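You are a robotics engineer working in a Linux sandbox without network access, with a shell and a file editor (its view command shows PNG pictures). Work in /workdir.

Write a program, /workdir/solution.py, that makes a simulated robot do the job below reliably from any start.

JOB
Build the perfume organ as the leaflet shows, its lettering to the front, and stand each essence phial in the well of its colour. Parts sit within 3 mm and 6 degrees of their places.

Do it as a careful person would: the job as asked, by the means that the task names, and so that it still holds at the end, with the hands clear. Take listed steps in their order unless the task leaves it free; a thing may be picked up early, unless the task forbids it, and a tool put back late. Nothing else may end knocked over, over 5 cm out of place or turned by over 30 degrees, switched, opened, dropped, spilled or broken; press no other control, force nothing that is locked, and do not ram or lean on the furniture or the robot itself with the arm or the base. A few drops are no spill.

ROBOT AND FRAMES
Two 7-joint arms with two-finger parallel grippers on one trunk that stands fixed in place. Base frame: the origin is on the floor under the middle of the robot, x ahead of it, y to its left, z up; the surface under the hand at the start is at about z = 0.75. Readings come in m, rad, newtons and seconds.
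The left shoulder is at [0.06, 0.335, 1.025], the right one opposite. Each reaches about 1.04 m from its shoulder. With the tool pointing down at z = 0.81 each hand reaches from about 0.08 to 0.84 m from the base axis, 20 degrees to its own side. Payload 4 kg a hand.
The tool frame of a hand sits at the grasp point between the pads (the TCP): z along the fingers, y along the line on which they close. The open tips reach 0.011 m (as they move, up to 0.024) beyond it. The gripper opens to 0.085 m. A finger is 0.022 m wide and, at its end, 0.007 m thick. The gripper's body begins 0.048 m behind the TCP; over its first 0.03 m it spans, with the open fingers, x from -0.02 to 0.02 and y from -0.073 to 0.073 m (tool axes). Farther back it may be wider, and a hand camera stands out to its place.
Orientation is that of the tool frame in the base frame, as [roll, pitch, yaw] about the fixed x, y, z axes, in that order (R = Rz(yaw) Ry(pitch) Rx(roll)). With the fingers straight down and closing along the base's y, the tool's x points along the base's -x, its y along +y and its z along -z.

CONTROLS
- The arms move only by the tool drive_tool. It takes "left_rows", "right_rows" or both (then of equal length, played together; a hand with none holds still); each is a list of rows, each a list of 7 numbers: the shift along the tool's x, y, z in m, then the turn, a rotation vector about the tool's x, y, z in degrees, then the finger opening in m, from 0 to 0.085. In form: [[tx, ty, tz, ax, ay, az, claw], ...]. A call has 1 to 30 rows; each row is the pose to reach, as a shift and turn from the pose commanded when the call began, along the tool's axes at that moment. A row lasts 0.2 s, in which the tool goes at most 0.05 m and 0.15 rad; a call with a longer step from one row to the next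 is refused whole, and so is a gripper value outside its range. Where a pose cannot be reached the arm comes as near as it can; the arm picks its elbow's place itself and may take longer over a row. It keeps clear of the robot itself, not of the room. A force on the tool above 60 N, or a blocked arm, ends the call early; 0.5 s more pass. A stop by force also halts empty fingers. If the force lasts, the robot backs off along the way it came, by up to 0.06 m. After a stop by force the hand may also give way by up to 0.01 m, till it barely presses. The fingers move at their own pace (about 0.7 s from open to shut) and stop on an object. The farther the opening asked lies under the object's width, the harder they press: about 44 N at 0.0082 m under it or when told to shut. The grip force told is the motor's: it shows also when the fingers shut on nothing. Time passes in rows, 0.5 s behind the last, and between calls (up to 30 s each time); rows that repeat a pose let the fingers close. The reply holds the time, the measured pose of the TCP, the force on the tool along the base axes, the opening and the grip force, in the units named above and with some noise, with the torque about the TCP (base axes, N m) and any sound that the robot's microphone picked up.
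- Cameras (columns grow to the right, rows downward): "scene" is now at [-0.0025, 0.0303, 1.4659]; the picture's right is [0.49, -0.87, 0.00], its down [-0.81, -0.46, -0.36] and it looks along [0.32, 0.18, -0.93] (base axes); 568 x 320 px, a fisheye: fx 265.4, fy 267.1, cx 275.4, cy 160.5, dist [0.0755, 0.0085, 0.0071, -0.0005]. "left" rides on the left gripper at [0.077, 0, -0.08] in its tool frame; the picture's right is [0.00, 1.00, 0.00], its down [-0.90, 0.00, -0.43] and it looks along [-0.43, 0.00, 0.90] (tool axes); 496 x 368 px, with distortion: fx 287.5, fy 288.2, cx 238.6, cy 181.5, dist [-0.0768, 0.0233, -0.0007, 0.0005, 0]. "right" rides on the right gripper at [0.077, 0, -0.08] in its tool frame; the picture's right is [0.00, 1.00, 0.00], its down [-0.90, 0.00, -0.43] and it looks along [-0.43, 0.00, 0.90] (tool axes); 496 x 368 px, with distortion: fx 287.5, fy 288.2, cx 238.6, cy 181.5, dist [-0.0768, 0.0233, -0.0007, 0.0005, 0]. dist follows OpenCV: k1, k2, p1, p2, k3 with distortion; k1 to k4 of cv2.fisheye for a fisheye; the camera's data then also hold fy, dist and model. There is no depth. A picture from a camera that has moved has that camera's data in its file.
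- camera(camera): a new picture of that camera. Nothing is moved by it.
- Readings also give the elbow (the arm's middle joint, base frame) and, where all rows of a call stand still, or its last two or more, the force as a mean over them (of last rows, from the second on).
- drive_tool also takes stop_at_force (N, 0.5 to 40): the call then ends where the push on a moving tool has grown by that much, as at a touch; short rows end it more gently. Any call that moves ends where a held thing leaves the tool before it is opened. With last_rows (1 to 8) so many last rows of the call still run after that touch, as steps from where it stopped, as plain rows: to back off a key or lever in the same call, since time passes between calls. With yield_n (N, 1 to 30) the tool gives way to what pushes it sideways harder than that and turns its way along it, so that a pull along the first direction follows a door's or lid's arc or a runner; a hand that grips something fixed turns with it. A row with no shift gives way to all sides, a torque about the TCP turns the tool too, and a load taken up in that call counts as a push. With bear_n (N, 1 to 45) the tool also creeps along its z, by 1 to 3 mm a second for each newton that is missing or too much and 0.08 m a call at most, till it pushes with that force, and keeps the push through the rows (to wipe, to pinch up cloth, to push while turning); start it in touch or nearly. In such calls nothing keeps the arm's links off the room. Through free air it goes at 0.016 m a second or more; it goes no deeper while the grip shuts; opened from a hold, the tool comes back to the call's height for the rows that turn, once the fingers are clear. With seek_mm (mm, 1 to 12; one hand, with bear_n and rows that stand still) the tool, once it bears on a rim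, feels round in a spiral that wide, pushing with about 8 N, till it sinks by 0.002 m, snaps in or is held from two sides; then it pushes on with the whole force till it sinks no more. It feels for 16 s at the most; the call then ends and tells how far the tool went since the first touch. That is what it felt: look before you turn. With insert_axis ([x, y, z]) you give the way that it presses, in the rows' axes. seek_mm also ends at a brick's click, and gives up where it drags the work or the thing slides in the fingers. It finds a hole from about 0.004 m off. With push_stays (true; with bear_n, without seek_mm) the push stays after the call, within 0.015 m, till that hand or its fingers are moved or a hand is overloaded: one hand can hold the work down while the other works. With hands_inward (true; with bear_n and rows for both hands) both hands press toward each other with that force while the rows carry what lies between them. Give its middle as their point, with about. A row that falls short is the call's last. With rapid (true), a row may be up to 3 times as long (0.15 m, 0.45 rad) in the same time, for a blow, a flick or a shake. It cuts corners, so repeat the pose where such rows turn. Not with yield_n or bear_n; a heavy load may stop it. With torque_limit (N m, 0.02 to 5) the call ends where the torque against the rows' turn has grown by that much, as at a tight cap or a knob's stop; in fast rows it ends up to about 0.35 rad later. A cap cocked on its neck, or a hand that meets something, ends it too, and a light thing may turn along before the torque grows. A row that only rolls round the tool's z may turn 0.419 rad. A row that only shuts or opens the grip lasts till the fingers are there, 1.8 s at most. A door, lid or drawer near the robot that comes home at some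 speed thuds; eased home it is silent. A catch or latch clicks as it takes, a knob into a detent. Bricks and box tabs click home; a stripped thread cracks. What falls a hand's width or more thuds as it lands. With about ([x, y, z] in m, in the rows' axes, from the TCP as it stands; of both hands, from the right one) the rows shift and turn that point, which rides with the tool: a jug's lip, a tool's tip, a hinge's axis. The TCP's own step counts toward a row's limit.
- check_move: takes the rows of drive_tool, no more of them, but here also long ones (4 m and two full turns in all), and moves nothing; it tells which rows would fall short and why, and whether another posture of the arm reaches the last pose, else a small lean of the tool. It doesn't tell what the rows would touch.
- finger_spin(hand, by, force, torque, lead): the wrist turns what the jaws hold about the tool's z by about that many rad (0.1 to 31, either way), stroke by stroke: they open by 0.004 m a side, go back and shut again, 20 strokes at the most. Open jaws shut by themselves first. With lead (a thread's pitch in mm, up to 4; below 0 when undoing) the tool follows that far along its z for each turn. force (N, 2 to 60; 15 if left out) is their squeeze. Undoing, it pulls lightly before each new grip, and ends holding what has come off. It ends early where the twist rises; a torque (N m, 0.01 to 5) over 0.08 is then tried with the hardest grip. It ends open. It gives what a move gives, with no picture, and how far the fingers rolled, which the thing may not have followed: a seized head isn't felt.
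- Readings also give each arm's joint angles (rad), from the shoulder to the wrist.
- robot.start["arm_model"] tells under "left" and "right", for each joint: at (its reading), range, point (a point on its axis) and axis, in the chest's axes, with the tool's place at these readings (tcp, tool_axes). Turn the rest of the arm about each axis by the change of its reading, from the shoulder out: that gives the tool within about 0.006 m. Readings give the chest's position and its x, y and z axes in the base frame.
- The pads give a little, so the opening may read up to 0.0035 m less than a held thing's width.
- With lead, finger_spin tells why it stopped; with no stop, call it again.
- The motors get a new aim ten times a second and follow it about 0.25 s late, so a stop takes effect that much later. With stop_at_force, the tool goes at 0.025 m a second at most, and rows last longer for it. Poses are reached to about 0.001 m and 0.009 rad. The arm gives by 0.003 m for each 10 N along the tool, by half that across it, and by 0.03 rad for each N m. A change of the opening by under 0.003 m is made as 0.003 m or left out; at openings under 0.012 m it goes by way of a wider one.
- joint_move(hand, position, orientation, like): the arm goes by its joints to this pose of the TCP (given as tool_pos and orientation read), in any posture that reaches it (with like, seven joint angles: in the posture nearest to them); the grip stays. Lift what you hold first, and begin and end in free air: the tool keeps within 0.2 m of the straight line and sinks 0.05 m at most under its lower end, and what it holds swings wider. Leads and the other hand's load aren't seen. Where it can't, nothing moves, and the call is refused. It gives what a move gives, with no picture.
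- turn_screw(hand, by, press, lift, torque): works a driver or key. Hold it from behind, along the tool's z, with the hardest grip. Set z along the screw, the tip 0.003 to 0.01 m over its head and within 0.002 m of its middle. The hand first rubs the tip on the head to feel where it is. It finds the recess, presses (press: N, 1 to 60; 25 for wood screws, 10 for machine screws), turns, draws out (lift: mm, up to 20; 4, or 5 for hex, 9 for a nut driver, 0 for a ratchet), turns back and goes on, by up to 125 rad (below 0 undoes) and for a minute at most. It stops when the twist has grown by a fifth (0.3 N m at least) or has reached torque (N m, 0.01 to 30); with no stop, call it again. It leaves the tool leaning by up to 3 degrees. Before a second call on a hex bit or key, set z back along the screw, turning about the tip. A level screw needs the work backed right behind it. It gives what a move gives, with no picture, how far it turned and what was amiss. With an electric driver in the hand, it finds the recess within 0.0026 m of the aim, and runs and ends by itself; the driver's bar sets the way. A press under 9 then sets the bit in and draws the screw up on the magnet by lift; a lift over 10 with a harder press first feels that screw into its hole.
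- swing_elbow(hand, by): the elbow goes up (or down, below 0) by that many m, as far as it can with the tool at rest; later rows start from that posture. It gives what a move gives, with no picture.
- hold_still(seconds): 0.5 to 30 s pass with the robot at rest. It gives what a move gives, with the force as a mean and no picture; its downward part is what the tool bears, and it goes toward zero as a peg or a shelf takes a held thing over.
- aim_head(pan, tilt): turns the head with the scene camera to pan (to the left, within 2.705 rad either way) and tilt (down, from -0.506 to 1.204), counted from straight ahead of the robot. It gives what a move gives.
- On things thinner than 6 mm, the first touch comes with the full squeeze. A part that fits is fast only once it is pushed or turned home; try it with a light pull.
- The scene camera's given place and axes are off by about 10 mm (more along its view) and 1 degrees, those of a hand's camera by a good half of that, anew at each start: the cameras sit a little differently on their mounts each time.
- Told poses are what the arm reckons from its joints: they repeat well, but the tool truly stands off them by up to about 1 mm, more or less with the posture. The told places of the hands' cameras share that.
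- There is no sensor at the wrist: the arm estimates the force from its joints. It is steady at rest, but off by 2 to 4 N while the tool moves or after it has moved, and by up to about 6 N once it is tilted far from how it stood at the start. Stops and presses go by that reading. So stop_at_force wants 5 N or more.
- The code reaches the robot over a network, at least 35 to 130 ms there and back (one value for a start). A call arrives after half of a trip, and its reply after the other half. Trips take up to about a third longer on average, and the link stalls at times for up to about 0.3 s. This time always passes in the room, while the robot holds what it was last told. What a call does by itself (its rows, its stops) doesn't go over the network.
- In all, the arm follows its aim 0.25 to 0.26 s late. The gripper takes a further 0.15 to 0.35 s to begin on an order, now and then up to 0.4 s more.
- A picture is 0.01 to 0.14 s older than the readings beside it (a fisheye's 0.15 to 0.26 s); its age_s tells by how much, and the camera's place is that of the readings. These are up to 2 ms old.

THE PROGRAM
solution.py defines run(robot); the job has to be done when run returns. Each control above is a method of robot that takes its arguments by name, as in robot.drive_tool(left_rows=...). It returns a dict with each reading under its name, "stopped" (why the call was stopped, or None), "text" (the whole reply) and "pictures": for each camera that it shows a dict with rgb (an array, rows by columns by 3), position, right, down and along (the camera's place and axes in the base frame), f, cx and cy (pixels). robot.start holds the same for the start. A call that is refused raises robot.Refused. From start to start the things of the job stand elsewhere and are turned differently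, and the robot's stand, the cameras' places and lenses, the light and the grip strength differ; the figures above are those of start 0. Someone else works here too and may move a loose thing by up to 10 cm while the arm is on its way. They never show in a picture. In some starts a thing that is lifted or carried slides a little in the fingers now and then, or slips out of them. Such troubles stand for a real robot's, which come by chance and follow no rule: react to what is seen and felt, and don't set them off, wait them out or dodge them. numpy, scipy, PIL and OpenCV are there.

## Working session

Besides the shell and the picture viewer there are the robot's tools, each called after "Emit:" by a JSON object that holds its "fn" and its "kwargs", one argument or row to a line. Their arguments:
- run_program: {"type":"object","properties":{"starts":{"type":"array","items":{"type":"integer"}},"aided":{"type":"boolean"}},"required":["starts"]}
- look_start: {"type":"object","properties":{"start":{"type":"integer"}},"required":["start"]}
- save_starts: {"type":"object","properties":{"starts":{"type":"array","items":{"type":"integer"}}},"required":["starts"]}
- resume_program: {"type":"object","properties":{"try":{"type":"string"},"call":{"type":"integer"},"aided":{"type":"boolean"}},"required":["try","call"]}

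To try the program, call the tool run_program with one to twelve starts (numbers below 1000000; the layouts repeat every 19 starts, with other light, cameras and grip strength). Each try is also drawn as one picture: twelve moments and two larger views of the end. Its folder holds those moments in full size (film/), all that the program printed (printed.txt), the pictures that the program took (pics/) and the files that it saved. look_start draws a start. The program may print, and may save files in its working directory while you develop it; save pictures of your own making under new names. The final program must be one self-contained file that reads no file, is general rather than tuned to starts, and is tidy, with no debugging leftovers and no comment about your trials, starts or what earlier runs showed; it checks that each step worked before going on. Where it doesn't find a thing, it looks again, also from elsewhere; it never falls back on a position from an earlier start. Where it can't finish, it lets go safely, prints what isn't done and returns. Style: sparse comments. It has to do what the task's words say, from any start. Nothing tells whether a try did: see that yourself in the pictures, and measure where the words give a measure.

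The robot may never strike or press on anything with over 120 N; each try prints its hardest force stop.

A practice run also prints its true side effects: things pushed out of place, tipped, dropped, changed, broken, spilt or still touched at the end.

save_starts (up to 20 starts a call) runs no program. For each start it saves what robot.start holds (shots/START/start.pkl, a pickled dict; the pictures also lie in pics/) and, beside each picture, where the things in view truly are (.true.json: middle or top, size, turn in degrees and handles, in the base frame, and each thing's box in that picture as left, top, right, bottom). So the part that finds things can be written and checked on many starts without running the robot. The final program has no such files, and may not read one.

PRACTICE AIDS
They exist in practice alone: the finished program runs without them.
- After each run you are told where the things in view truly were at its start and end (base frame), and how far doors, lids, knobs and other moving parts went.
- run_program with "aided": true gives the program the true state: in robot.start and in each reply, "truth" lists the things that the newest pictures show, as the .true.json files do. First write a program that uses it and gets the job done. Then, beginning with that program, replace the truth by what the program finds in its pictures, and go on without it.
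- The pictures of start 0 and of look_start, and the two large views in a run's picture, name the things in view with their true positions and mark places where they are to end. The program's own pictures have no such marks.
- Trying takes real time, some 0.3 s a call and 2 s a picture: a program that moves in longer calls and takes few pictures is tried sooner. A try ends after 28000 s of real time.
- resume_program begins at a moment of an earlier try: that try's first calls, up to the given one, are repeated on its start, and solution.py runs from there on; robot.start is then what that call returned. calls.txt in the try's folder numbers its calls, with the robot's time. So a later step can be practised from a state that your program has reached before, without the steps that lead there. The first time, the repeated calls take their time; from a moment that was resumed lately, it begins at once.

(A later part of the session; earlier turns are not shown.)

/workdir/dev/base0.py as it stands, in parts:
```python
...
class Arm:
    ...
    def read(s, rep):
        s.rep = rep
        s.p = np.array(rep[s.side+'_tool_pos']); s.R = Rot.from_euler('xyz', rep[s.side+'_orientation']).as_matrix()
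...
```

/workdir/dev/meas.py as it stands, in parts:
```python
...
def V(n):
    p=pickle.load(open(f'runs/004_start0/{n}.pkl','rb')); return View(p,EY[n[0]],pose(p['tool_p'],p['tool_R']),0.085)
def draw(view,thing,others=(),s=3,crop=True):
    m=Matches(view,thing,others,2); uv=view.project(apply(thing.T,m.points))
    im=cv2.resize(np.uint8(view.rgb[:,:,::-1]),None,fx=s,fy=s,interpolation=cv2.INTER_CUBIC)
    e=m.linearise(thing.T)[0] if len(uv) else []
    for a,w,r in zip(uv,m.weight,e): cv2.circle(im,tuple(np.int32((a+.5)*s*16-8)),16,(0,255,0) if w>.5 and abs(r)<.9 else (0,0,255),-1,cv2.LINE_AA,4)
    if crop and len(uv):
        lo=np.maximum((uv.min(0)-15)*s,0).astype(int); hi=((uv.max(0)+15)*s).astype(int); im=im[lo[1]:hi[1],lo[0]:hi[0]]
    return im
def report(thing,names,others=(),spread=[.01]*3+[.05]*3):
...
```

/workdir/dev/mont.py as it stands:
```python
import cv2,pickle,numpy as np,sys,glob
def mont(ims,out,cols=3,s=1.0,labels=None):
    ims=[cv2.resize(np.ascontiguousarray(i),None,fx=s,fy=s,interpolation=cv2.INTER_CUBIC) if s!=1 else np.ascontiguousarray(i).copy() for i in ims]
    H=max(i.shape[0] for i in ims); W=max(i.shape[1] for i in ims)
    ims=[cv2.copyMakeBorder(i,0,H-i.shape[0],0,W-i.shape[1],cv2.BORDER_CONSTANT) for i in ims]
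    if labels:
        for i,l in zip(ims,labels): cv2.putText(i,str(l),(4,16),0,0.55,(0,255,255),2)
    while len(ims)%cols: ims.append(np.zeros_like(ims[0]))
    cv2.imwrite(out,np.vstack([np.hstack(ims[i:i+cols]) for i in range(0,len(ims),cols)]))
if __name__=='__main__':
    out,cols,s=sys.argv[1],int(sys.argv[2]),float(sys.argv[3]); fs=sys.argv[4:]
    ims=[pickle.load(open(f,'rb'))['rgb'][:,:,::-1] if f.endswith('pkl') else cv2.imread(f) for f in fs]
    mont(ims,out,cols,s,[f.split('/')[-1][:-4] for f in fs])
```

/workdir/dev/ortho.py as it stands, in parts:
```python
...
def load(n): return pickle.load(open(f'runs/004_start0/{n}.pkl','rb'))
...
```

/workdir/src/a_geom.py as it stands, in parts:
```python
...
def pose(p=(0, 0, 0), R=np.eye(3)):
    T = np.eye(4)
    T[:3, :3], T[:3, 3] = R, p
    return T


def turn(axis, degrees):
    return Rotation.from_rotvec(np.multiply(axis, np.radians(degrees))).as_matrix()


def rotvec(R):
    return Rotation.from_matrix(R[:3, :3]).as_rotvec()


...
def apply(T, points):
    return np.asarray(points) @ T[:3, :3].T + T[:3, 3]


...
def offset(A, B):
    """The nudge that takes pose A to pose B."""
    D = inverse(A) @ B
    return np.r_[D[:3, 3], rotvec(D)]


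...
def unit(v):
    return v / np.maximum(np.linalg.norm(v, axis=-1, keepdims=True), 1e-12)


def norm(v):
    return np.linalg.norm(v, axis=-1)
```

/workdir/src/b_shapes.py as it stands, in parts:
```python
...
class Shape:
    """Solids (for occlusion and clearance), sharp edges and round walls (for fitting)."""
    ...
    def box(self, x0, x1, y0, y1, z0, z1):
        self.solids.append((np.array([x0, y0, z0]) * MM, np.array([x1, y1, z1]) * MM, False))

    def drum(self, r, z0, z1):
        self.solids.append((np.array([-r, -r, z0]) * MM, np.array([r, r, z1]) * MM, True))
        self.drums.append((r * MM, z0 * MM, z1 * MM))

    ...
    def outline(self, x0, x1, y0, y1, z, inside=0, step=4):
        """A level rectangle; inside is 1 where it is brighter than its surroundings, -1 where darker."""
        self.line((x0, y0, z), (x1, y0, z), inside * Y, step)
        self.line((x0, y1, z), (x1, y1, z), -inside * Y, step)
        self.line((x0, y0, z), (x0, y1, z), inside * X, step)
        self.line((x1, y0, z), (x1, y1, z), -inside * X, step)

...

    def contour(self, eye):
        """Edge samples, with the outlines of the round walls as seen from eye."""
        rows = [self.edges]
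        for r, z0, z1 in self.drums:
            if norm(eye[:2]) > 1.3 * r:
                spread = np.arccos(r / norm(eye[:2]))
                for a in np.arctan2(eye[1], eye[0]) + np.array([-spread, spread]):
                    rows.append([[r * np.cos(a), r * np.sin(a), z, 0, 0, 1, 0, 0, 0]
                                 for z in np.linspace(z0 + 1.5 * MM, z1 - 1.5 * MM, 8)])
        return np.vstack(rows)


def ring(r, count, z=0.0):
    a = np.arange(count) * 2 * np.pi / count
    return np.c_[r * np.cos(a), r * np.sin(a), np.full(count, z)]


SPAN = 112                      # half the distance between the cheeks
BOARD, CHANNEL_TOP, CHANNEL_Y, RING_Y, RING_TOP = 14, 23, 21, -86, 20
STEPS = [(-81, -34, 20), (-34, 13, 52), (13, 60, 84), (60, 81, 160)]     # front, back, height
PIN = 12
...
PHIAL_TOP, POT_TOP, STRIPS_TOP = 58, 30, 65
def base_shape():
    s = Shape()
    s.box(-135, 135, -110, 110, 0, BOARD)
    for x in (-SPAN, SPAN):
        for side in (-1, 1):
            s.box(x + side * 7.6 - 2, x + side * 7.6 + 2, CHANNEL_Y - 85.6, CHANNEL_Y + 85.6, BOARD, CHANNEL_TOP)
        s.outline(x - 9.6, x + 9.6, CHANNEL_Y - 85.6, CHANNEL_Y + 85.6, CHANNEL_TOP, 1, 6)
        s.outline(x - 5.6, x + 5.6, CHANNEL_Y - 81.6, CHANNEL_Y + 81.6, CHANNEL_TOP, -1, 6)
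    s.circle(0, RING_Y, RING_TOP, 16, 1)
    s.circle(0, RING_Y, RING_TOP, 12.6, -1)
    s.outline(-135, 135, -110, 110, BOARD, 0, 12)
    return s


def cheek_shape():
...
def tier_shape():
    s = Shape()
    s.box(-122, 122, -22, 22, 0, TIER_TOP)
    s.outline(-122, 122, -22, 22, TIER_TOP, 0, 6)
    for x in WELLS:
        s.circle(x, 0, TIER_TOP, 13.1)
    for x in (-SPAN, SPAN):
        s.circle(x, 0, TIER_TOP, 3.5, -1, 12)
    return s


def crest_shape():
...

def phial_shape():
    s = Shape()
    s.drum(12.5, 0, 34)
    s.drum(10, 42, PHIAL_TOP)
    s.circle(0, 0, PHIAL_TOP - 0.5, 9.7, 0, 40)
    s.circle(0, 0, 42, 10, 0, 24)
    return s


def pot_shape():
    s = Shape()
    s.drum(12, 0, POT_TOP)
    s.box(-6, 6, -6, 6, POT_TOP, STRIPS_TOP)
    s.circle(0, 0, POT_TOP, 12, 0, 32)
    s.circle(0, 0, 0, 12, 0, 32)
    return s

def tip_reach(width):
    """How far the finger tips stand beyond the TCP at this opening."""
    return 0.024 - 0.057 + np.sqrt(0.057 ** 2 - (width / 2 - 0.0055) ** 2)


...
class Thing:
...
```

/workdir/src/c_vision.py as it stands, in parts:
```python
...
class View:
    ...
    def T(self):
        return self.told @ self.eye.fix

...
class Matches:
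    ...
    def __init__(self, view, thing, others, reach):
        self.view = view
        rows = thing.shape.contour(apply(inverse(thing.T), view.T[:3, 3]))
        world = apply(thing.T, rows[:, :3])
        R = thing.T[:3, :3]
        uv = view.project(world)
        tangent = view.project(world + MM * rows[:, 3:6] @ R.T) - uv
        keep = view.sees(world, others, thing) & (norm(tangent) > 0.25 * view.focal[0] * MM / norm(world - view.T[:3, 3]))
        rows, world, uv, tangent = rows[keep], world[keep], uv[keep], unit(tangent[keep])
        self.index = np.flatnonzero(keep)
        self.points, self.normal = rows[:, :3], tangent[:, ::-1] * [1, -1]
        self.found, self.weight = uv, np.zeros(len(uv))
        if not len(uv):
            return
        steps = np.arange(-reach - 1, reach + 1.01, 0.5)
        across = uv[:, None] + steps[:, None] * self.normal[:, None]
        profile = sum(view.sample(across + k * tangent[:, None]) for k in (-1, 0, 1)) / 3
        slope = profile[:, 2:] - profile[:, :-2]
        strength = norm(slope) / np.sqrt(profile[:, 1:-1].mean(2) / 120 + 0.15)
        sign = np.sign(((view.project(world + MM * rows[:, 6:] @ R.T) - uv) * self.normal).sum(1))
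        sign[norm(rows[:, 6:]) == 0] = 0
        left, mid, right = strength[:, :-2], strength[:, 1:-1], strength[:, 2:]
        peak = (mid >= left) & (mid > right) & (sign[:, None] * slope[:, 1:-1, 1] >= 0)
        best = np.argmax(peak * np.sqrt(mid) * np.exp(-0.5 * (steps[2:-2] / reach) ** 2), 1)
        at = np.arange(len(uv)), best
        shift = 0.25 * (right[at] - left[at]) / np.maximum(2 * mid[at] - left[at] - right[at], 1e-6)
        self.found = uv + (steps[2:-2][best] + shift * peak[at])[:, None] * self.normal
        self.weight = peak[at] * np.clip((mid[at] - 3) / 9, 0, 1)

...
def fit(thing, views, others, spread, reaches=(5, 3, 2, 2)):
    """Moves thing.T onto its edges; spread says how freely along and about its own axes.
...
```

```bash
cd /workdir; python3 - <<'E'
exec(open('dev/meas.py').read())
rack=Shape(); rack.box(-9.6,9.6,-85.6,85.6,0,9)
c1=Thing('c','cheek',cheek_shape(),pose([.476,-.217,.759],turn(Z,180))); c2=Thing('c','cheek',cheek_shape(),pose([.528,-.217,.759],turn(Z,180)))
report(c1,['r00','r03','r04','r05','r21','r22','r23','r24','r25'],[c2],spread=[.01,.01,.0003,.001,.001,.05])
cr=Thing('cr','crest',crest_shape(),pose([.537,.2914,.7577],turn(Z,-84.5)@turn(Y,0.8)))
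report(cr,['l00','l01','l05','l07','l08','l09','l10','l11','l12','l13','r18'],spread=[.01,.01,.003,.02,.02,.05])
ph=Thing('p','phial',phial_shape(),pose([.419,-.094,.759]))
report(ph,['r00','r01','r02','r03','r04','r17','r20','r21','r22','r23','r24'],spread=[.01,.01,.0003,.001,.001,.001])
ims=[]
for th,ns,o in [(c1,['r04','r23','r21'],[c2]),(cr,['l10','l13','l09'],[]),(ph,['r02','r20','r03'],[])]:
    for n in ns:
        v=V(n); fit(th,[v],o,[.01,.01,.0003,.001,.001,.05]); im=draw(v,th,o); f=min(600/im.shape[1],330/im.shape[0]); ims.append(cv2.resize(im,None,fx=f,fy=f,interpolation=cv2.INTER_AREA if f<1 else cv2.INTER_CUBIC))
mont(ims,'v/a.png',3)
E
```

```text
r00 [  0.83 155.  ] [ 476.03 -217.8   759.02] [-1.0000e-02  0.0000e+00 -1.7973e+02]
r03 [ 0.81 97.  ] [ 476.2  -218.64  759.07] [-1.0000e-02 -0.0000e+00  1.7997e+02]
r04 [  0.81 173.  ] [ 476.15 -219.22  759.11] [-2.0000e-02  0.0000e+00  1.7982e+02]
r05 [  0.8 114. ] [ 476.32 -218.75  759.03] [-1.0000e-02  0.0000e+00 -1.7989e+02]
r21 [  0.65 181.  ] [ 475.72 -217.78  759.19] [ -0.     0.   179.66]
r22 [  0.61 193.  ] [ 476.31 -217.39  758.83] [ 1.0000e-02 -0.0000e+00 -1.7953e+02]
r23 [  0.65 194.  ] [ 476.96 -217.25  758.71] [   0.      0.   -179.29]
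r24 [  0.64 215.  ] [ 476.41 -217.42  758.86] [1.0000e-02 0.0000e+00 1.7986e+02]
r25 [  0.69 205.  ] [ 476.2  -218.61  759.03] [-1.0000e-02 -0.0000e+00  1.7978e+02]
  g 0 [ -5.  -57.5  20. ] 107 dn -0.03 dz 0.03 res 0.13
  g 1 [ -5.  -81.   14.5] 5 dn -0.06 dz -1.31 res 0.13
  g 2 [  5.  -57.5  20. ] 135 dn 0.01 dz 0.09 res 0.09
  g 3 [  5.  -81.   14.5] 27 dn 0.89 dz -0.30 res 0.23
  g 4 [  0. -81.  20.] 35 dn -1.09 dz -0.19 res 0.23
  g 5 [  0. -81.   9.] 4 dn -1.44 dz -0.18 res 0.52
  g 6 [ -5.  -10.5  52. ] 129 dn 0.54 dz 0.31 res 0.22
  g 7 [ -5. -34.  36.] 16 dn -0.09 dz 0.02 res 0.04
  g 8 [  5.  -10.5  52. ] 135 dn -0.30 dz -0.35 res 0.08
  g 9 [  5. -34.  36.] 72 dn 0.24 dz 0.07 res 0.24
  g 10 [  0. -34.  52.] 35 dn -0.18 dz -0.26 res 0.49
  g 11 [  0. -34.  20.] 8 dn -0.11 dz -0.28 res 0.08
  g 12 [-5.  36.5 84. ] 109 dn 0.09 dz 0.05 res 0.29
  g 13 [-5. 13. 68.] 40 dn -0.74 dz 0.89 res 0.22
  g 14 [ 5.  36.5 84. ] 116 dn -0.26 dz -0.35 res 0.21
  g 15 [ 5. 13. 68.] 62 dn 0.36 dz 0.32 res 0.25
  g 16 [ 0. 13. 84.] 34 dn 0.10 dz -0.04 res 0.58
  g 17 [ 0. 13. 52.] 23 dn 1.03 dz -0.22 res 0.22
  g 18 [ -5.   70.5 160. ] 17 dn 0.26 dz 0.25 res 0.32
  g 19 [ -5.  60. 122.] 46 dn 0.92 dz 0.08 res 0.24
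  g 20 [  5.   70.5 160. ] 11 dn -0.31 dz -0.19 res 0.23
  g 21 [  5.  60. 122.] 96 dn 0.49 dz -0.30 res 0.37
  g 22 [  0.  60. 160.] 13 dn -0.15 dz 0.29 res 0.57
  g 23 [ 0. 60. 84.] 10 dn 0.56 dz 1.33 res 0.13
  g 24 [  0.  81. 160.] 4 dn -0.82 dz -0.40 res 0.08
  g 26 [ 5.  81.  84.5] 67 dn -1.09 dz -0.83 res 0.30
l00 [  0.9 211. ] [537.6  291.85 758.36] [ 1.990e+00 -8.000e-02 -8.493e+01]
l01 [  0.75 166.  ] [538.78 291.58 757.25] [  2.32  -0.48 -85.21]
l05 [  0.95 109.  ] [539.71 294.08 754.48] [  1.46   0.   -84.62]
l07 [  0.82 204.  ] [536.73 291.82 759.03] [ 1.400e-01  3.000e-02 -8.484e+01]
l08 [  0.87 160.  ] [538.01 290.35 756.25] [  0.7   -0.71 -85.01]
l09 [  0.91 194.  ] [536.92 291.53 758.  ] [ -0.27  -0.28 -84.89]
l10 [  0.79 206.  ] [537.02 291.18 758.86] [  0.23   0.77 -84.85]
l11 [  0.9 187. ] [537.54 293.03 756.39] [-1.000e-02  7.400e-01 -8.448e+01]
l12 [  0.88 207.  ] [537.39 291.45 758.89] [  1.51   0.61 -84.46]
l13 [  0.66 199.  ] [538.48 290.9  757.98] [  1.36   0.65 -83.7 ]
r18 [  0.89 194.  ] [537.85 293.88 758.04] [  1.43   0.86 -84.16]
  g 0 [ 0. -9.  9.] 523 dn -0.07 dz 0.53 res 0.27
  g 1 [0. 9. 9.] 166 dn 0.09 dz -0.32 res 0.36
  g 2 [-122.    0.    9.] 42 dn 0.07 dz 0.13 res 0.30
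  g 3 [122.   0.   9.] 38 dn -0.08 dz 0.22 res 0.14
  g 4 [ 0. -5. 46.] 402 dn -0.18 dz -0.02 res 0.31
  g 5 [ 0.  5. 46.] 401 dn 0.13 dz -0.23 res 0.15
  g 6 [-88.   0.  46.] 40 dn -0.17 dz -0.02 res 0.21
  g 7 [88.  0. 46.] 36 dn 0.10 dz -0.24 res 0.13
  g 8 [-112.    0.    9.] 168 dn -0.10 dz 0.02 res 0.19
  g 9 [112.   0.   9.] 146 dn -0.25 dz 0.32 res 0.26
r00 [ 0.86 51.  ] [418.8  -93.7  758.99] [ 0.  0. -0.]
r01 [ 0.84 19.  ] [418.47 -93.69 759.  ] [-0. -0.  0.]
r02 [ 0.83 50.  ] [419.   -93.22 758.99] [0. 0. 0.]
r03 [ 0.76 52.  ] [419.17 -94.12 758.99] [-0. -0. -0.]
r04 [ 0.77 54.  ] [419.22 -93.94 759.  ] [0. 0. 0.]
r17 [ 0.89 55.  ] [418.9  -92.93 758.95] [-0. -0. -0.]
r20 [ 0.85 47.  ] [419.12 -93.45 759.08] [ 0. -0.  0.]
r21 [ 0.83 54.  ] [418.86 -93.63 759.01] [0. 0. 0.]
r22 [ 0.85 53.  ] [418.7  -93.54 758.99] [-0. -0.  0.]
r23 [ 0.8 55. ] [418.89 -93.74 758.99] [-0. -0.  0.]
r24 [ 0.85 54.  ] [419.18 -93.8  759.  ] [-0.  0.  0.]
  g 0 [ 0.   0.  57.5] 108 dn 0.15 dz -0.26 res 0.31
  g 1 [-0.  0. 42.] 140 dn 0.09 dz 0.19 res 0.14
  g 100 0 166 dn -0.17 dz 0.00 res 0.58
  g 101 0 161 dn -0.01 dz 0.00 res 0.25
```

View /workdir/v/a.png

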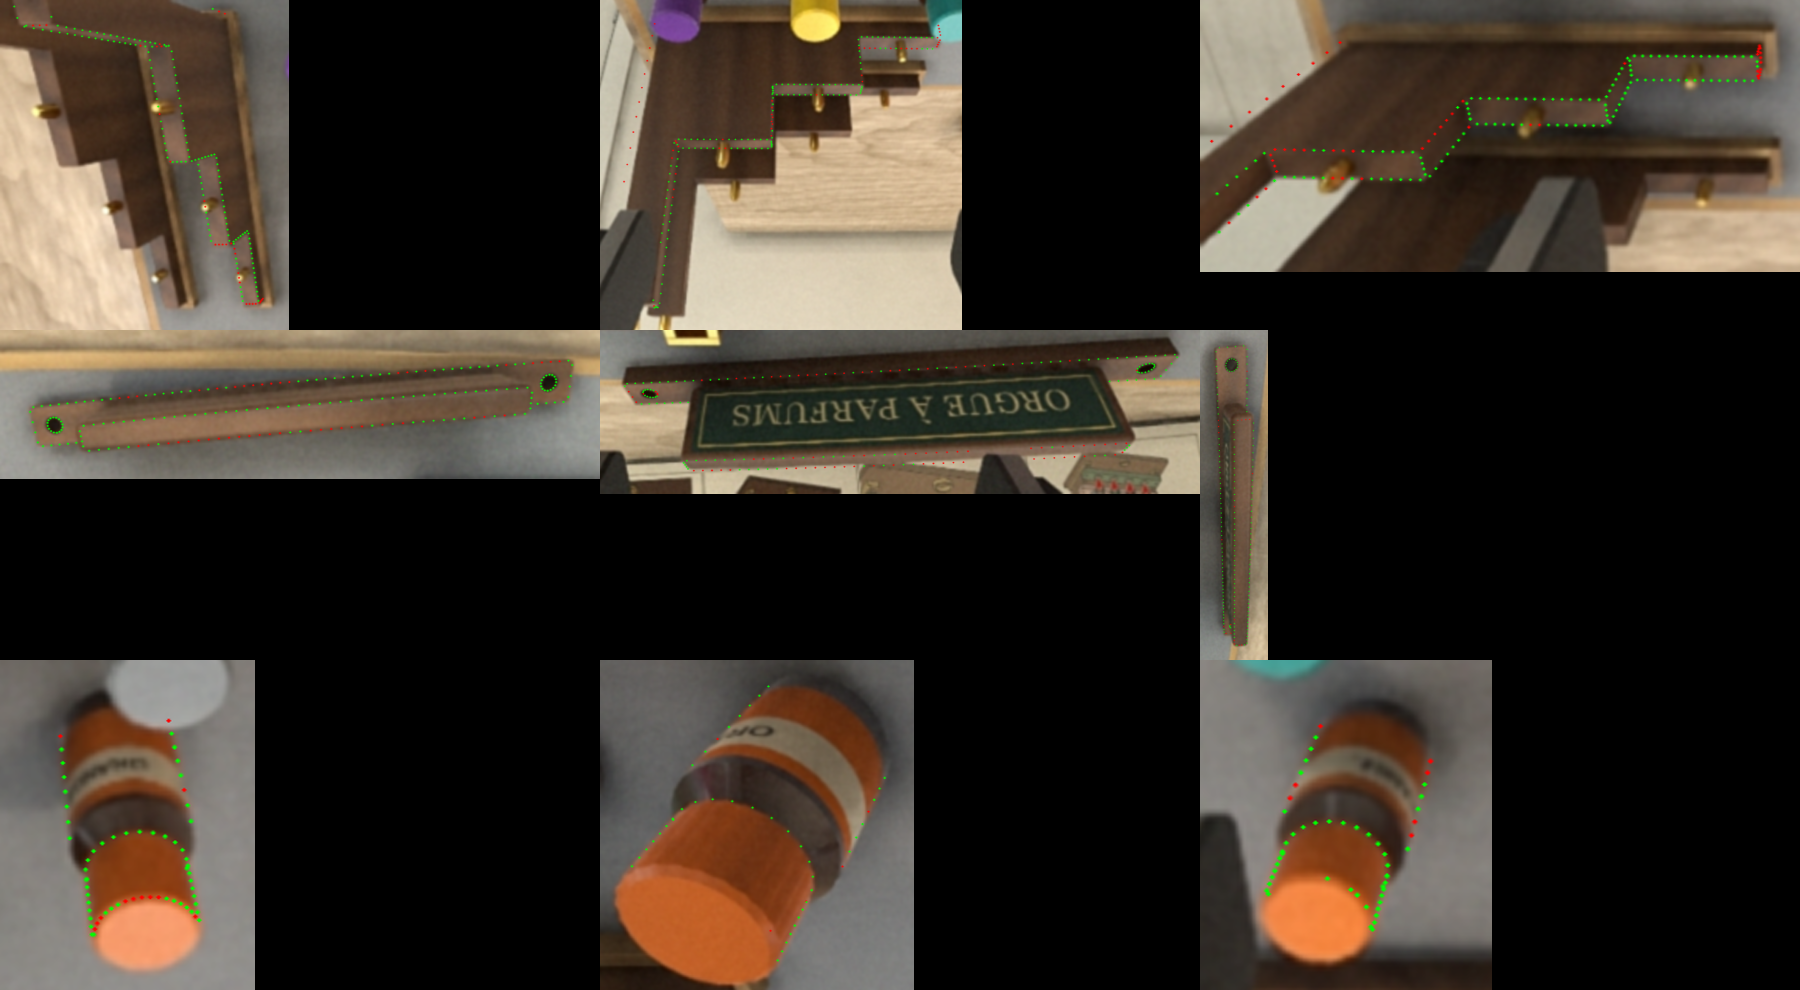

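```bash
cd /workdir; python3 - <<'E'
import re
s=open('src/b_shapes.py').read()
s=s.replace("STEPS = [(-81, -34, 20), (-34, 13, 52), (13, 60, 84), (60, 81, 160)]","STEPS = [(-81, -33, 20), (-33, 14, 52), (14, 61, 84), (61, 81, 160)]")
s=s.replace("14, 23, 21, -86, 20","14, 23, 21, -86, 21")
s=s.replace("""        s.outline(x - 9.6, x + 9.6, CHANNEL_Y - 85.6, CHANNEL_Y + 85.6, CHANNEL_TOP, 1, 6)
        s.outline(x - 5.6, x + 5.6, CHANNEL_Y - 81.6, CHANNEL_Y + 81.6, CHANNEL_TOP, -1, 6)""","""        s.outline(x - 9.5, x + 9.5, CHANNEL_Y - 85.5, CHANNEL_Y + 85.5, CHANNEL_TOP, 1, 6)
        s.outline(x - 5.5, x + 5.5, CHANNEL_Y - 81.5, CHANNEL_Y + 81.5, CHANNEL_TOP, -1, 6)""")
s=s.replace("x + side * 7.6 - 2, x + side * 7.6 + 2, CHANNEL_Y - 85.6, CHANNEL_Y + 85.6","x + side * 7.5 - 2, x + side * 7.5 + 2, CHANNEL_Y - 85.5, CHANNEL_Y + 85.5")
s=s.replace("    s.outline(-135, 135, -110, 110, BOARD, 0, 12)\n","").replace("RING_TOP, 16, 1)","RING_TOP, 15.5, 1)").replace("RING_TOP, 12.6, -1)","RING_TOP, 12.5, -1)")
s=s.replace("TIER_TOP, 13.1)","TIER_TOP, 13)").replace("3.5, -1","3.3, -1")
a=s.index("    def contour(self, eye)"); b=s.index("def ring(")
s=s[:a]+'''    def contour(self, eye):
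        """Edge samples, with the outlines of the round walls as seen from eye."""
        rows = [self.edges]
        for r, z0, z1 in self.drums:
            out = ring(1, 36) @ turn(Z, np.degrees(np.arctan2(eye[1], eye[0])) + 5).T
            near = out @ eye > r
            rims = r * out + np.outer(np.where(near, z0, z1), Z)
            rows.append(np.c_[rims, np.cross(Z, out), 0 * out])
            if norm(eye[:2]) > 1.5 * r:
                spread = np.arccos(r / norm(eye[:2]))
                for a in np.arctan2(eye[1], eye[0]) + np.array([-spread, spread]):
                    rows.append([[r * np.cos(a), r * np.sin(a), z, 0, 0, 1, 0, 0, 0]
                                 for z in np.linspace(z0 + 1.5 * MM, z1 - 1.5 * MM, 6)])
        return np.vstack(rows)


'''+s[b:]
a=s.index("def phial_shape"); b=s.index("def tip_reach")
s=s[:a]+'''def phial_shape():
    s = Shape()
    s.drum(10, 42, PHIAL_TOP - 1)
    s.drum(12.5, 1, 36)
    return s


def pot_shape():
    s = Shape()
    s.drum(12, 0, POT_TOP)
    s.box(-6, 6, -6, 6, POT_TOP, STRIPS_TOP)
    return s


'''+s[b:]
open('src/b_shapes.py','w').write(s)
s=open('src/c_vision.py').read()
s=s.replace("""        slope = profile[:, 2:] - profile[:, :-2]
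        strength = norm(slope) / np.sqrt(profile[:, 1:-1].mean(2) / 120 + 0.15)
""","""        slope = profile[:, 2:] - profile[:, :-2]
        strength = norm(slope) / np.sqrt(profile.mean((1, 2))[:, None] / 120 + 0.15)
""")
open('src/c_vision.py','w').write(s)
E
python3 - <<'E'
exec(open('dev/meas.py').read())
t=Thing('t','tier',tier_shape(),pose([.455,.391,.759],turn(Z,-90)))
import io,contextlib
def quiet(*a,**k):
    f=io.StringIO()
    with contextlib.redirect_stdout(f): report(*a,**k)
    print('\n'.join(l for l in f.getvalue().split('\n') if l.startswith('  g')))
quiet(t,['l00','l01','l02','l03','l05','l06','l07','l08','l09','l10','l12'],spread=[.01,.01,.0003,.001,.001,.05])
b=Thing('base','base',base_shape(),pose([.388,.1012,.759],turn(Z,-90)))
report(b,['r14','r15','r16','r17','r18','r04','r21','l00','l06','l10','l11','l14','l15'],spread=[.01,.01,.0001,.0002,.0002,.05])
c1=Thing('c','cheek',cheek_shape(),pose([.476,-.217,.759],turn(Z,180))); c2=Thing('c','cheek',cheek_shape(),pose([.528,-.217,.759],turn(Z,180)))
report(c1,['r00','r03','r04','r05','r21','r22','r23','r24','r25'],[c2],spread=[.01,.01,.0001,.0002,.0002,.05])
for r,top in ((12,30),):
  p=Thing('p','pot',pot_shape(),pose([.607,-.0535,.75]))
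  vs=[V(n) for n in ['r00','r04','r19','r20','r21','r22','r23','r24']]
  print(fit(p,vs,[],[.03,.03,.0001,.0002,.0002,.0002],(20,12,8,5,3,2)),p.T[:3,3])
  mont([cv2.resize(draw(v,p,s=4),(220,300)) for v in vs],'v/a.png',8)
E
```

```text
  g 0 [  0. -22.  17.] 389 dn -0.04 dz -0.06 res 0.10
  g 1 [ 0. 22. 17.] 391 dn 0.04 dz -0.01 res 0.08
  g 2 [-122.   -0.   17.] 48 dn 0.19 dz -0.00 res 0.13
  g 3 [122.  -0.  17.] 63 dn -0.16 dz -0.06 res 0.10
  g 4 [-75.  -0.  17.] 285 dn -0.02 dz -0.14 res 0.12
  g 5 [-25.  -0.  17.] 338 dn 0.00 dz -0.07 res 0.08
  g 6 [25. -0. 17.] 352 dn 0.01 dz -0.07 res 0.08
  g 7 [75. -0. 17.] 343 dn -0.01 dz -0.11 res 0.12
  g 8 [-112.    0.   17.] 84 dn 0.04 dz -0.31 res 0.11
  g 9 [112.   0.  17.] 108 dn 0.05 dz -0.24 res 0.12
r14 [  1. 126.] [387.67 100.84 758.97] [ -0.     0.   -89.85]
r15 [  0.96 259.  ] [387.27 101.16 758.99] [ -0.    -0.   -89.92]
r16 [  0.87 131.  ] [387.25 101.72 759.  ] [  0.    -0.   -89.91]
r17 [  1. 126.] [387.97 101.59 758.98] [ -0.     0.   -89.93]
r18 [  1. 288.] [387.47 101.75 758.96] [ -0.     0.   -89.89]
r04 [  0.98 298.  ] [387.84 101.05 759.01] [ -0.     0.   -89.99]
r21 [  0.96 149.  ] [387.18 101.36 759.01] [ -0.     0.   -89.85]
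l00 [  1. 126.] [388.   101.64 758.99] [ -0.    -0.   -90.04]
l06 [  1. 136.] [388.23 101.42 759.  ] [ -0.    -0.   -89.97]
l10 [  1. 126.] [388.37 101.15 759.  ] [  0.    -0.   -90.03]
l11 [  0.96 122.  ] [388.37 100.02 758.99] [  0.    -0.   -89.98]
l14 [  0.88 120.  ] [387.83 100.69 758.97] [ -0.    -0.   -90.03]
l15 [  1. 275.] [387.41 100.59 758.84] [ -0.    -0.   -89.97]
  g 0 [-112.   -64.5   23. ] 29 dn 0.30 dz -0.09 res 0.24
  g 1 [-112.   106.5   23. ] 36 dn -0.11 dz -0.54 res 0.20
  g 2 [-121.5   21.    23. ] 250 dn 0.19 dz -0.16 res 0.15
  g 3 [-102.5   21.    23. ] 256 dn -0.04 dz -0.17 res 0.17
  g 4 [-112.   -60.5   23. ] 36 dn 0.13 dz -0.68 res 0.27
  g 5 [-112.   102.5   23. ] 36 dn -0.04 dz -0.22 res 0.13
  g 6 [-117.5   21.    23. ] 244 dn 0.03 dz -0.05 res 0.15
  g 7 [-106.5   21.    23. ] 249 dn 0.05 dz -0.04 res 0.14
  g 8 [112.  -64.5  23. ] 31 dn 0.21 dz -0.16 res 0.14
  g 9 [112.  106.5  23. ] 23 dn -0.19 dz -0.05 res 0.22
  g 10 [102.5  21.   23. ] 211 dn 0.07 dz -0.20 res 0.15
  g 11 [121.5  21.   23. ] 169 dn -0.16 dz -0.10 res 0.16
  g 12 [112.  -60.5  23. ] 32 dn 0.25 dz -0.09 res 0.32
  g 13 [112.  102.5  23. ] 24 dn 0.41 dz -0.61 res 0.25
  g 14 [106.5  21.   23. ] 204 dn -0.10 dz -0.09 res 0.14
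  g 15 [117.5  21.   23. ] 167 dn 0.00 dz -0.21 res 0.17
  g 16 [ -0. -86.  21.] 143 dn 0.11 dz 0.49 res 0.33
  g 17 [ -0. -86.  21.] 141 dn 0.03 dz 0.78 res 0.32
r00 [  0.92 157.  ] [ 476.08 -216.8   759.  ] [  -0.      0.   -179.84]
r03 [ 0.84 99.  ] [ 476.31 -217.6   759.01] [ -0.    -0.   179.95]
r04 [  0.79 174.  ] [ 476.26 -218.29  759.01] [ -0.     0.   179.75]
r05 [  0.83 116.  ] [ 476.38 -217.71  759.  ] [  -0.      0.   -179.96]
r21 [  0.67 183.  ] [ 475.88 -216.76  759.02] [ -0.    0.  179.8]
r22 [  0.67 192.  ] [ 475.62 -217.45  759.04] [ -0.     0.   179.72]
r23 [  0.62 192.  ] [ 476.21 -217.05  759.  ] [  -0.      0.   -179.79]
r24 [  0.76 215.  ] [ 476.45 -216.65  758.97] [  0.    -0.   179.84]
r25 [  0.74 205.  ] [ 476.32 -217.27  758.99] [  0.    -0.   179.83]
  g 0 [ -5. -57.  20.] 114 dn -0.08 dz -0.15 res 0.17
  g 1 [ -5.  -81.   14.5] 5 dn 0.15 dz -0.47 res 0.05
  g 2 [  5. -57.  20.] 144 dn -0.09 dz -0.04 res 0.08
  g 3 [  5.  -81.   14.5] 29 dn 0.39 dz -0.02 res 0.22
  g 4 [  0. -81.  20.] 35 dn -0.14 dz 0.22 res 0.25
  g 5 [  0. -81.   9.] 4 dn -0.93 dz -0.11 res 0.09
  g 6 [-5.  -9.5 52. ] 128 dn 0.72 dz 0.42 res 0.26
  g 7 [ -5. -33.  36.] 16 dn 0.09 dz 0.00 res 0.10
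  g 8 [ 5.  -9.5 52. ] 135 dn -0.21 dz -0.13 res 0.07
  g 9 [  5. -33.  36.] 72 dn -0.07 dz -0.28 res 0.22
  g 10 [  0. -33.  52.] 35 dn -0.20 dz -0.00 res 0.26
  g 11 [  0. -33.  20.] 8 dn -0.14 dz -0.18 res 0.05
  g 12 [-5.  37.5 84. ] 109 dn 0.47 dz 0.44 res 0.27
  g 13 [-5. 14. 68.] 41 dn 0.47 dz 0.01 res 0.46
  g 14 [ 5.  37.5 84. ] 117 dn -0.02 dz 0.09 res 0.21
  g 15 [ 5. 14. 68.] 63 dn 0.09 dz 0.26 res 0.39
  g 16 [ 0. 14. 84.] 34 dn 0.20 dz 0.09 res 0.52
  g 17 [ 0. 14. 52.] 23 dn 0.42 dz 0.73 res 0.25
  g 18 [ -5.  71. 160.] 15 dn 0.30 dz 0.27 res 0.08
  g 19 [ -5.  61. 122.] 68 dn 0.69 dz 0.58 res 0.65
  g 20 [  5.  71. 160.] 10 dn -0.26 dz -0.18 res 0.18
  g 21 [  5.  61. 122.] 91 dn 0.84 dz -0.15 res 0.43
  g 22 [  0.  61. 160.] 17 dn 0.11 dz -0.30 res 0.34
  g 23 [ 0. 61. 84.] 18 dn 0.90 dz 0.96 res 0.33
  g 24 [  0.  81. 160.] 8 dn -0.55 dz 0.43 res 0.18
  g 26 [ 5.  81.  84.5] 71 dn -1.18 dz -0.38 res 0.29
(np.float32(0.92672825), 324) [ 0.6182965  -0.05759518  0.75001422]
```

View /workdir/v/a.png

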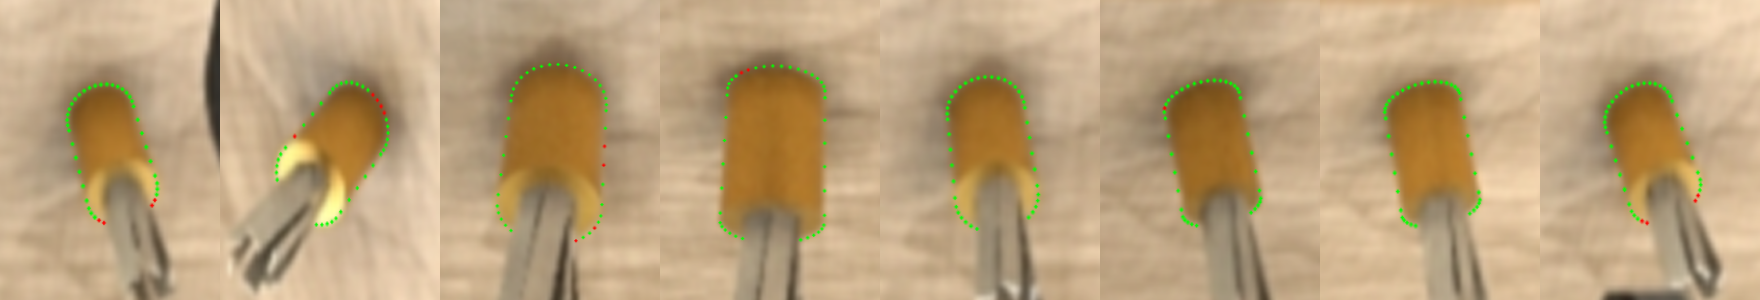

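```bash
cd /workdir; sed -i 's/14, 23, 21, -86, 21/14, 23, 21, -86, 22/' src/b_shapes.py
cat > src/e_arm.py <<'E'

# ---------------------------------------------------------------- the arms

DOWN = np.diag([-1.0, 1.0, -1.0])
OPEN = 0.085


def aimed(heading, tilt=0.0):
    """Tool axes for a hand whose camera faces this heading; tilt tips the fingers that way."""
    return turn(Z, heading) @ turn(Y, -tilt) @ DOWN


def between(A, B, lap=0, step=0.04, angle=0.12):
    """Poses from A to B, going lap further times round the vertical."""
    D = B[:3, :3] @ A[:3, :3].T
    twist = np.degrees(np.arctan2(D[1, 0] - D[0, 1], D[0, 0] + D[1, 1])) + 360 * lap
    swing = rotvec(A[:3, :3].T @ turn(Z, -twist) @ B[:3, :3])
    way = B[:3, 3] - A[:3, 3]
    count = max(1, int(np.ceil(max(norm(way) / step, (abs(np.radians(twist)) + norm(swing)) / angle))))
    return [pose(A[:3, 3] + s * way, turn(Z, s * twist) @ A[:3, :3] @ Rotation.from_rotvec(s * swing).as_matrix())
            for s in np.arange(1, count + 1) / count]


class Joints:
    """The arm's chain, to foresee which ways of the tool it can follow."""

    def __init__(self, model, chest):
        self.zero, self.range = np.array(model['at']), np.array(model['range'])
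        self.points = apply(chest, model['point'])
        self.axes = unit(np.array(model['axis']) @ chest[:3, :3].T)
        self.tool = chest @ pose(model['tcp'], Rotation.from_matrix(np.transpose(model['tool_axes'])).as_matrix())

    def forward(self, q):
        turns = Rotation.from_rotvec(self.axes * (q - self.zero)[:, None]).as_matrix()
        T, axes, points = np.eye(4), [], []
        for R, axis, point in zip(turns, self.axes, self.points):
            axes.append(T[:3, :3] @ axis)
            points.append(apply(T, point))
            T = T @ pose(point - R @ point, R)
        T = T @ self.tool
        return T, np.vstack([np.cross(axes, T[:3, 3] - np.array(points)).T, np.transpose(axes)])

    def follow(self, q, poses):
        """The last joint angles on this way, and the least room that the joints keep to their ends."""
        q, room = np.array(q), np.inf
        for target in poses:
            for _ in range(3):
                T, J = self.forward(q)
                error = np.r_[target[:3, 3] - T[:3, 3], rotvec(target[:3, :3] @ T[:3, :3].T)]
                q = q + J.T @ np.linalg.solve(J @ J.T + 1e-4 * np.eye(6), error)
            room = min(room, (q - self.range[:, 0]).min(), (self.range[:, 1] - q).min())
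            if norm(error[:3]) > 0.01:
                return q, -1.0
        return q, room

E
python3 - <<'E'
exec(''.join(open(f'src/{n}.py').read() for n in ('a_geom','e_arm')))
import pickle,re,time
s=pickle.load(open('shots/0/start.pkl','rb'))
rows=[l for l in open('runs/004_start0/printed.txt')]
for side in ('right','left'):
    J=Joints(s['arm_model'][side],pose(s['chest position'],np.transpose(s['chest axes'])))
    prev=None
    for l in rows:
        if l[0]!=side[0]: continue
        m=re.match(r'. (\d+) (\[.*?\]) (\S+) (\S+) \[.*?\] (\[.*\])',l)
        T=pose(eval(m[2]),aimed(float(m[3]),float(m[4]))); q=np.array(eval(m[5]))
        if prev is not None and not (side=='right' and 3<=int(m[1])<=16):
            t=time.time(); qq,room=J.follow(prev[1],between(prev[0],T))
            print(side,m[1],np.round(qq-q,2),round(room,2),np.round(offset(J.forward(q)[0],T)*1000,1),round(time.time()-t,3))
        prev=T,q
E
```

```text
right 1 [ 0.01 -0.    0.   -0.    0.    0.   -0.  ] 0.42 [-0.   0.6 -0.8  3.1 -4.3 -2.3] 0.002
right 2 [ 0.  0.  0.  0. -0.  0. -0.] 0.43 [ 0.9 -0.1  0.7  2.   2.7  1.1] 0.001
right 17 [-0. -0. -0. -0. -0.  0. -0.] 0.48 [-0.1 -1.2 -0.3  1.2  1.9  2.3] 0.003
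right 18 [ 0.    0.03 -0.06 -0.01  0.05  0.04 -0.01] 0.21 [-0.2 -0.8 -0.7  5.   2.  -6.5] 0.002
right 19 [-0.    0.01 -0.01 -0.    0.    0.01  0.01] 0.3 [-0.2 -0.5  0.  -4.1  6.4 -5.6] 0.003
right 20 [-0.04  0.13 -0.16 -0.    0.08  0.19 -0.  ] 0.59 [-0.9 -0.5 -0.3  2.7 -1.9  5.6] 0.001
right 21 [-0.   -0.02  0.02  0.   -0.01 -0.02  0.01] 0.58 [-0.7 -0.9 -1.  -0.2 -6.8  1.4] 0.002
right 22 [-0.    0.   -0.01  0.01  0.01  0.01 -0.01] 0.04 [ 0.5 -0.1 -0.7 -3.  -3.9  1.2] 0.003
right 23 [ 0.56  0.08  0.21  0.23  0.11  0.32 -0.61] -0.23 [  37.3   -2.4   -6.5   -0.2 -148.1    1.2] 0.001
right 24 [-0.07 -0.17  0.13 -0.   -0.13 -0.2   0.16] -0.09 [ 0.1 -0.  -0.1 -5.   3.8 -1.6] 0.002
right 25 [ 0.    0.01  0.   -0.01 -0.    0.01  0.  ] 0.33 [-0.6 -1.3  0.1 -1.4  6.1  2.4] 0.001
left 1 [ 0.08 -0.04  0.12  0.   -0.08 -0.03  0.08] 0.04 [-0.2 -0.9  1.2  0.2  0.5  0.4] 0.001
left 2 [ 0.04 -0.02  0.06  0.   -0.05 -0.02  0.05] 0.16 [-0.2 -1.2 -0.2  0.4 -0.1  1.1] 0.001
left 3 [-0.   -0.    0.   -0.   -0.01  0.    0.01] 0.3 [-0.6  0.2 -0.5  3.1  0.5 -0. ] 0.001
left 4 [ 0.01 -0.01  0.01  0.   -0.   -0.01 -0.  ] 0.18 [ 0.2  0.3 -0.2 -8.4 -5.   1.9] 0.002
left 5 [ 0. -0. -0.  0.  0. -0. -0.] 0.21 [ 0.6  0.2  0.2  0.6 -0.1  0.5] 0.006
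left 6 [-0.01  0.   -0.01 -0.01  0.    0.01 -0.  ] 0.56 [ 0.5  0.6 -1.2  0.3 -2.7  2.6] 0.006
left 7 [-0.01 -0.   -0.01 -0.   -0.01  0.    0.01] 0.23 [ 0.8 -0.2 -0.5 -1.7  3.3 -1.6] 0.002
left 8 [-0.14  0.   -0.18 -0.    0.06 -0.   -0.06] 0.25 [-0.4 -0.5 -0.7 -1.1  2.6 -2.1] 0.007
left 9 [ 0.01  0.    0.02 -0.   -0.01  0.01  0.02] 0.64 [-0.8 -0.3  0.6  6.7 -1.6  7.6] 0.002
left 10 [-0.02  0.   -0.03  0.    0.01  0.   -0.01] 0.76 [-0.5 -0.7 -0.5  0.9  1.4  2.3] 0.006
left 11 [ 0.01 -0.    0.01 -0.   -0.    0.    0.01] 0.83 [-0.3  0.2 -0.2 -2.2 -5.3  4.4] 0.006
left 12 [-0. -0. -0.  0. -0. -0. -0.] 0.74 [-0.5 -2.1 -1.5  5.6 -4.6  1.1] 0.006
left 13 [-0.02  0.01 -0.03  0.    0.01  0.02 -0.02] 0.23 [-0.7 -0.4 -0.6 -0.4 -4.1 -5.9] 0.002
left 14 [ 0.04 -0.05  0.09  0.   -0.08 -0.06  0.08] 0.3 [ 0.3 -0.8 -1.1  3.7 -0.9  1. ] 0.002
left 15 [ 0.    0.01 -0.   -0.    0.01  0.01 -0.  ] 0.59 [-0.1  0.2  0.7 -4.6  3.9  1.7] 0.002
```

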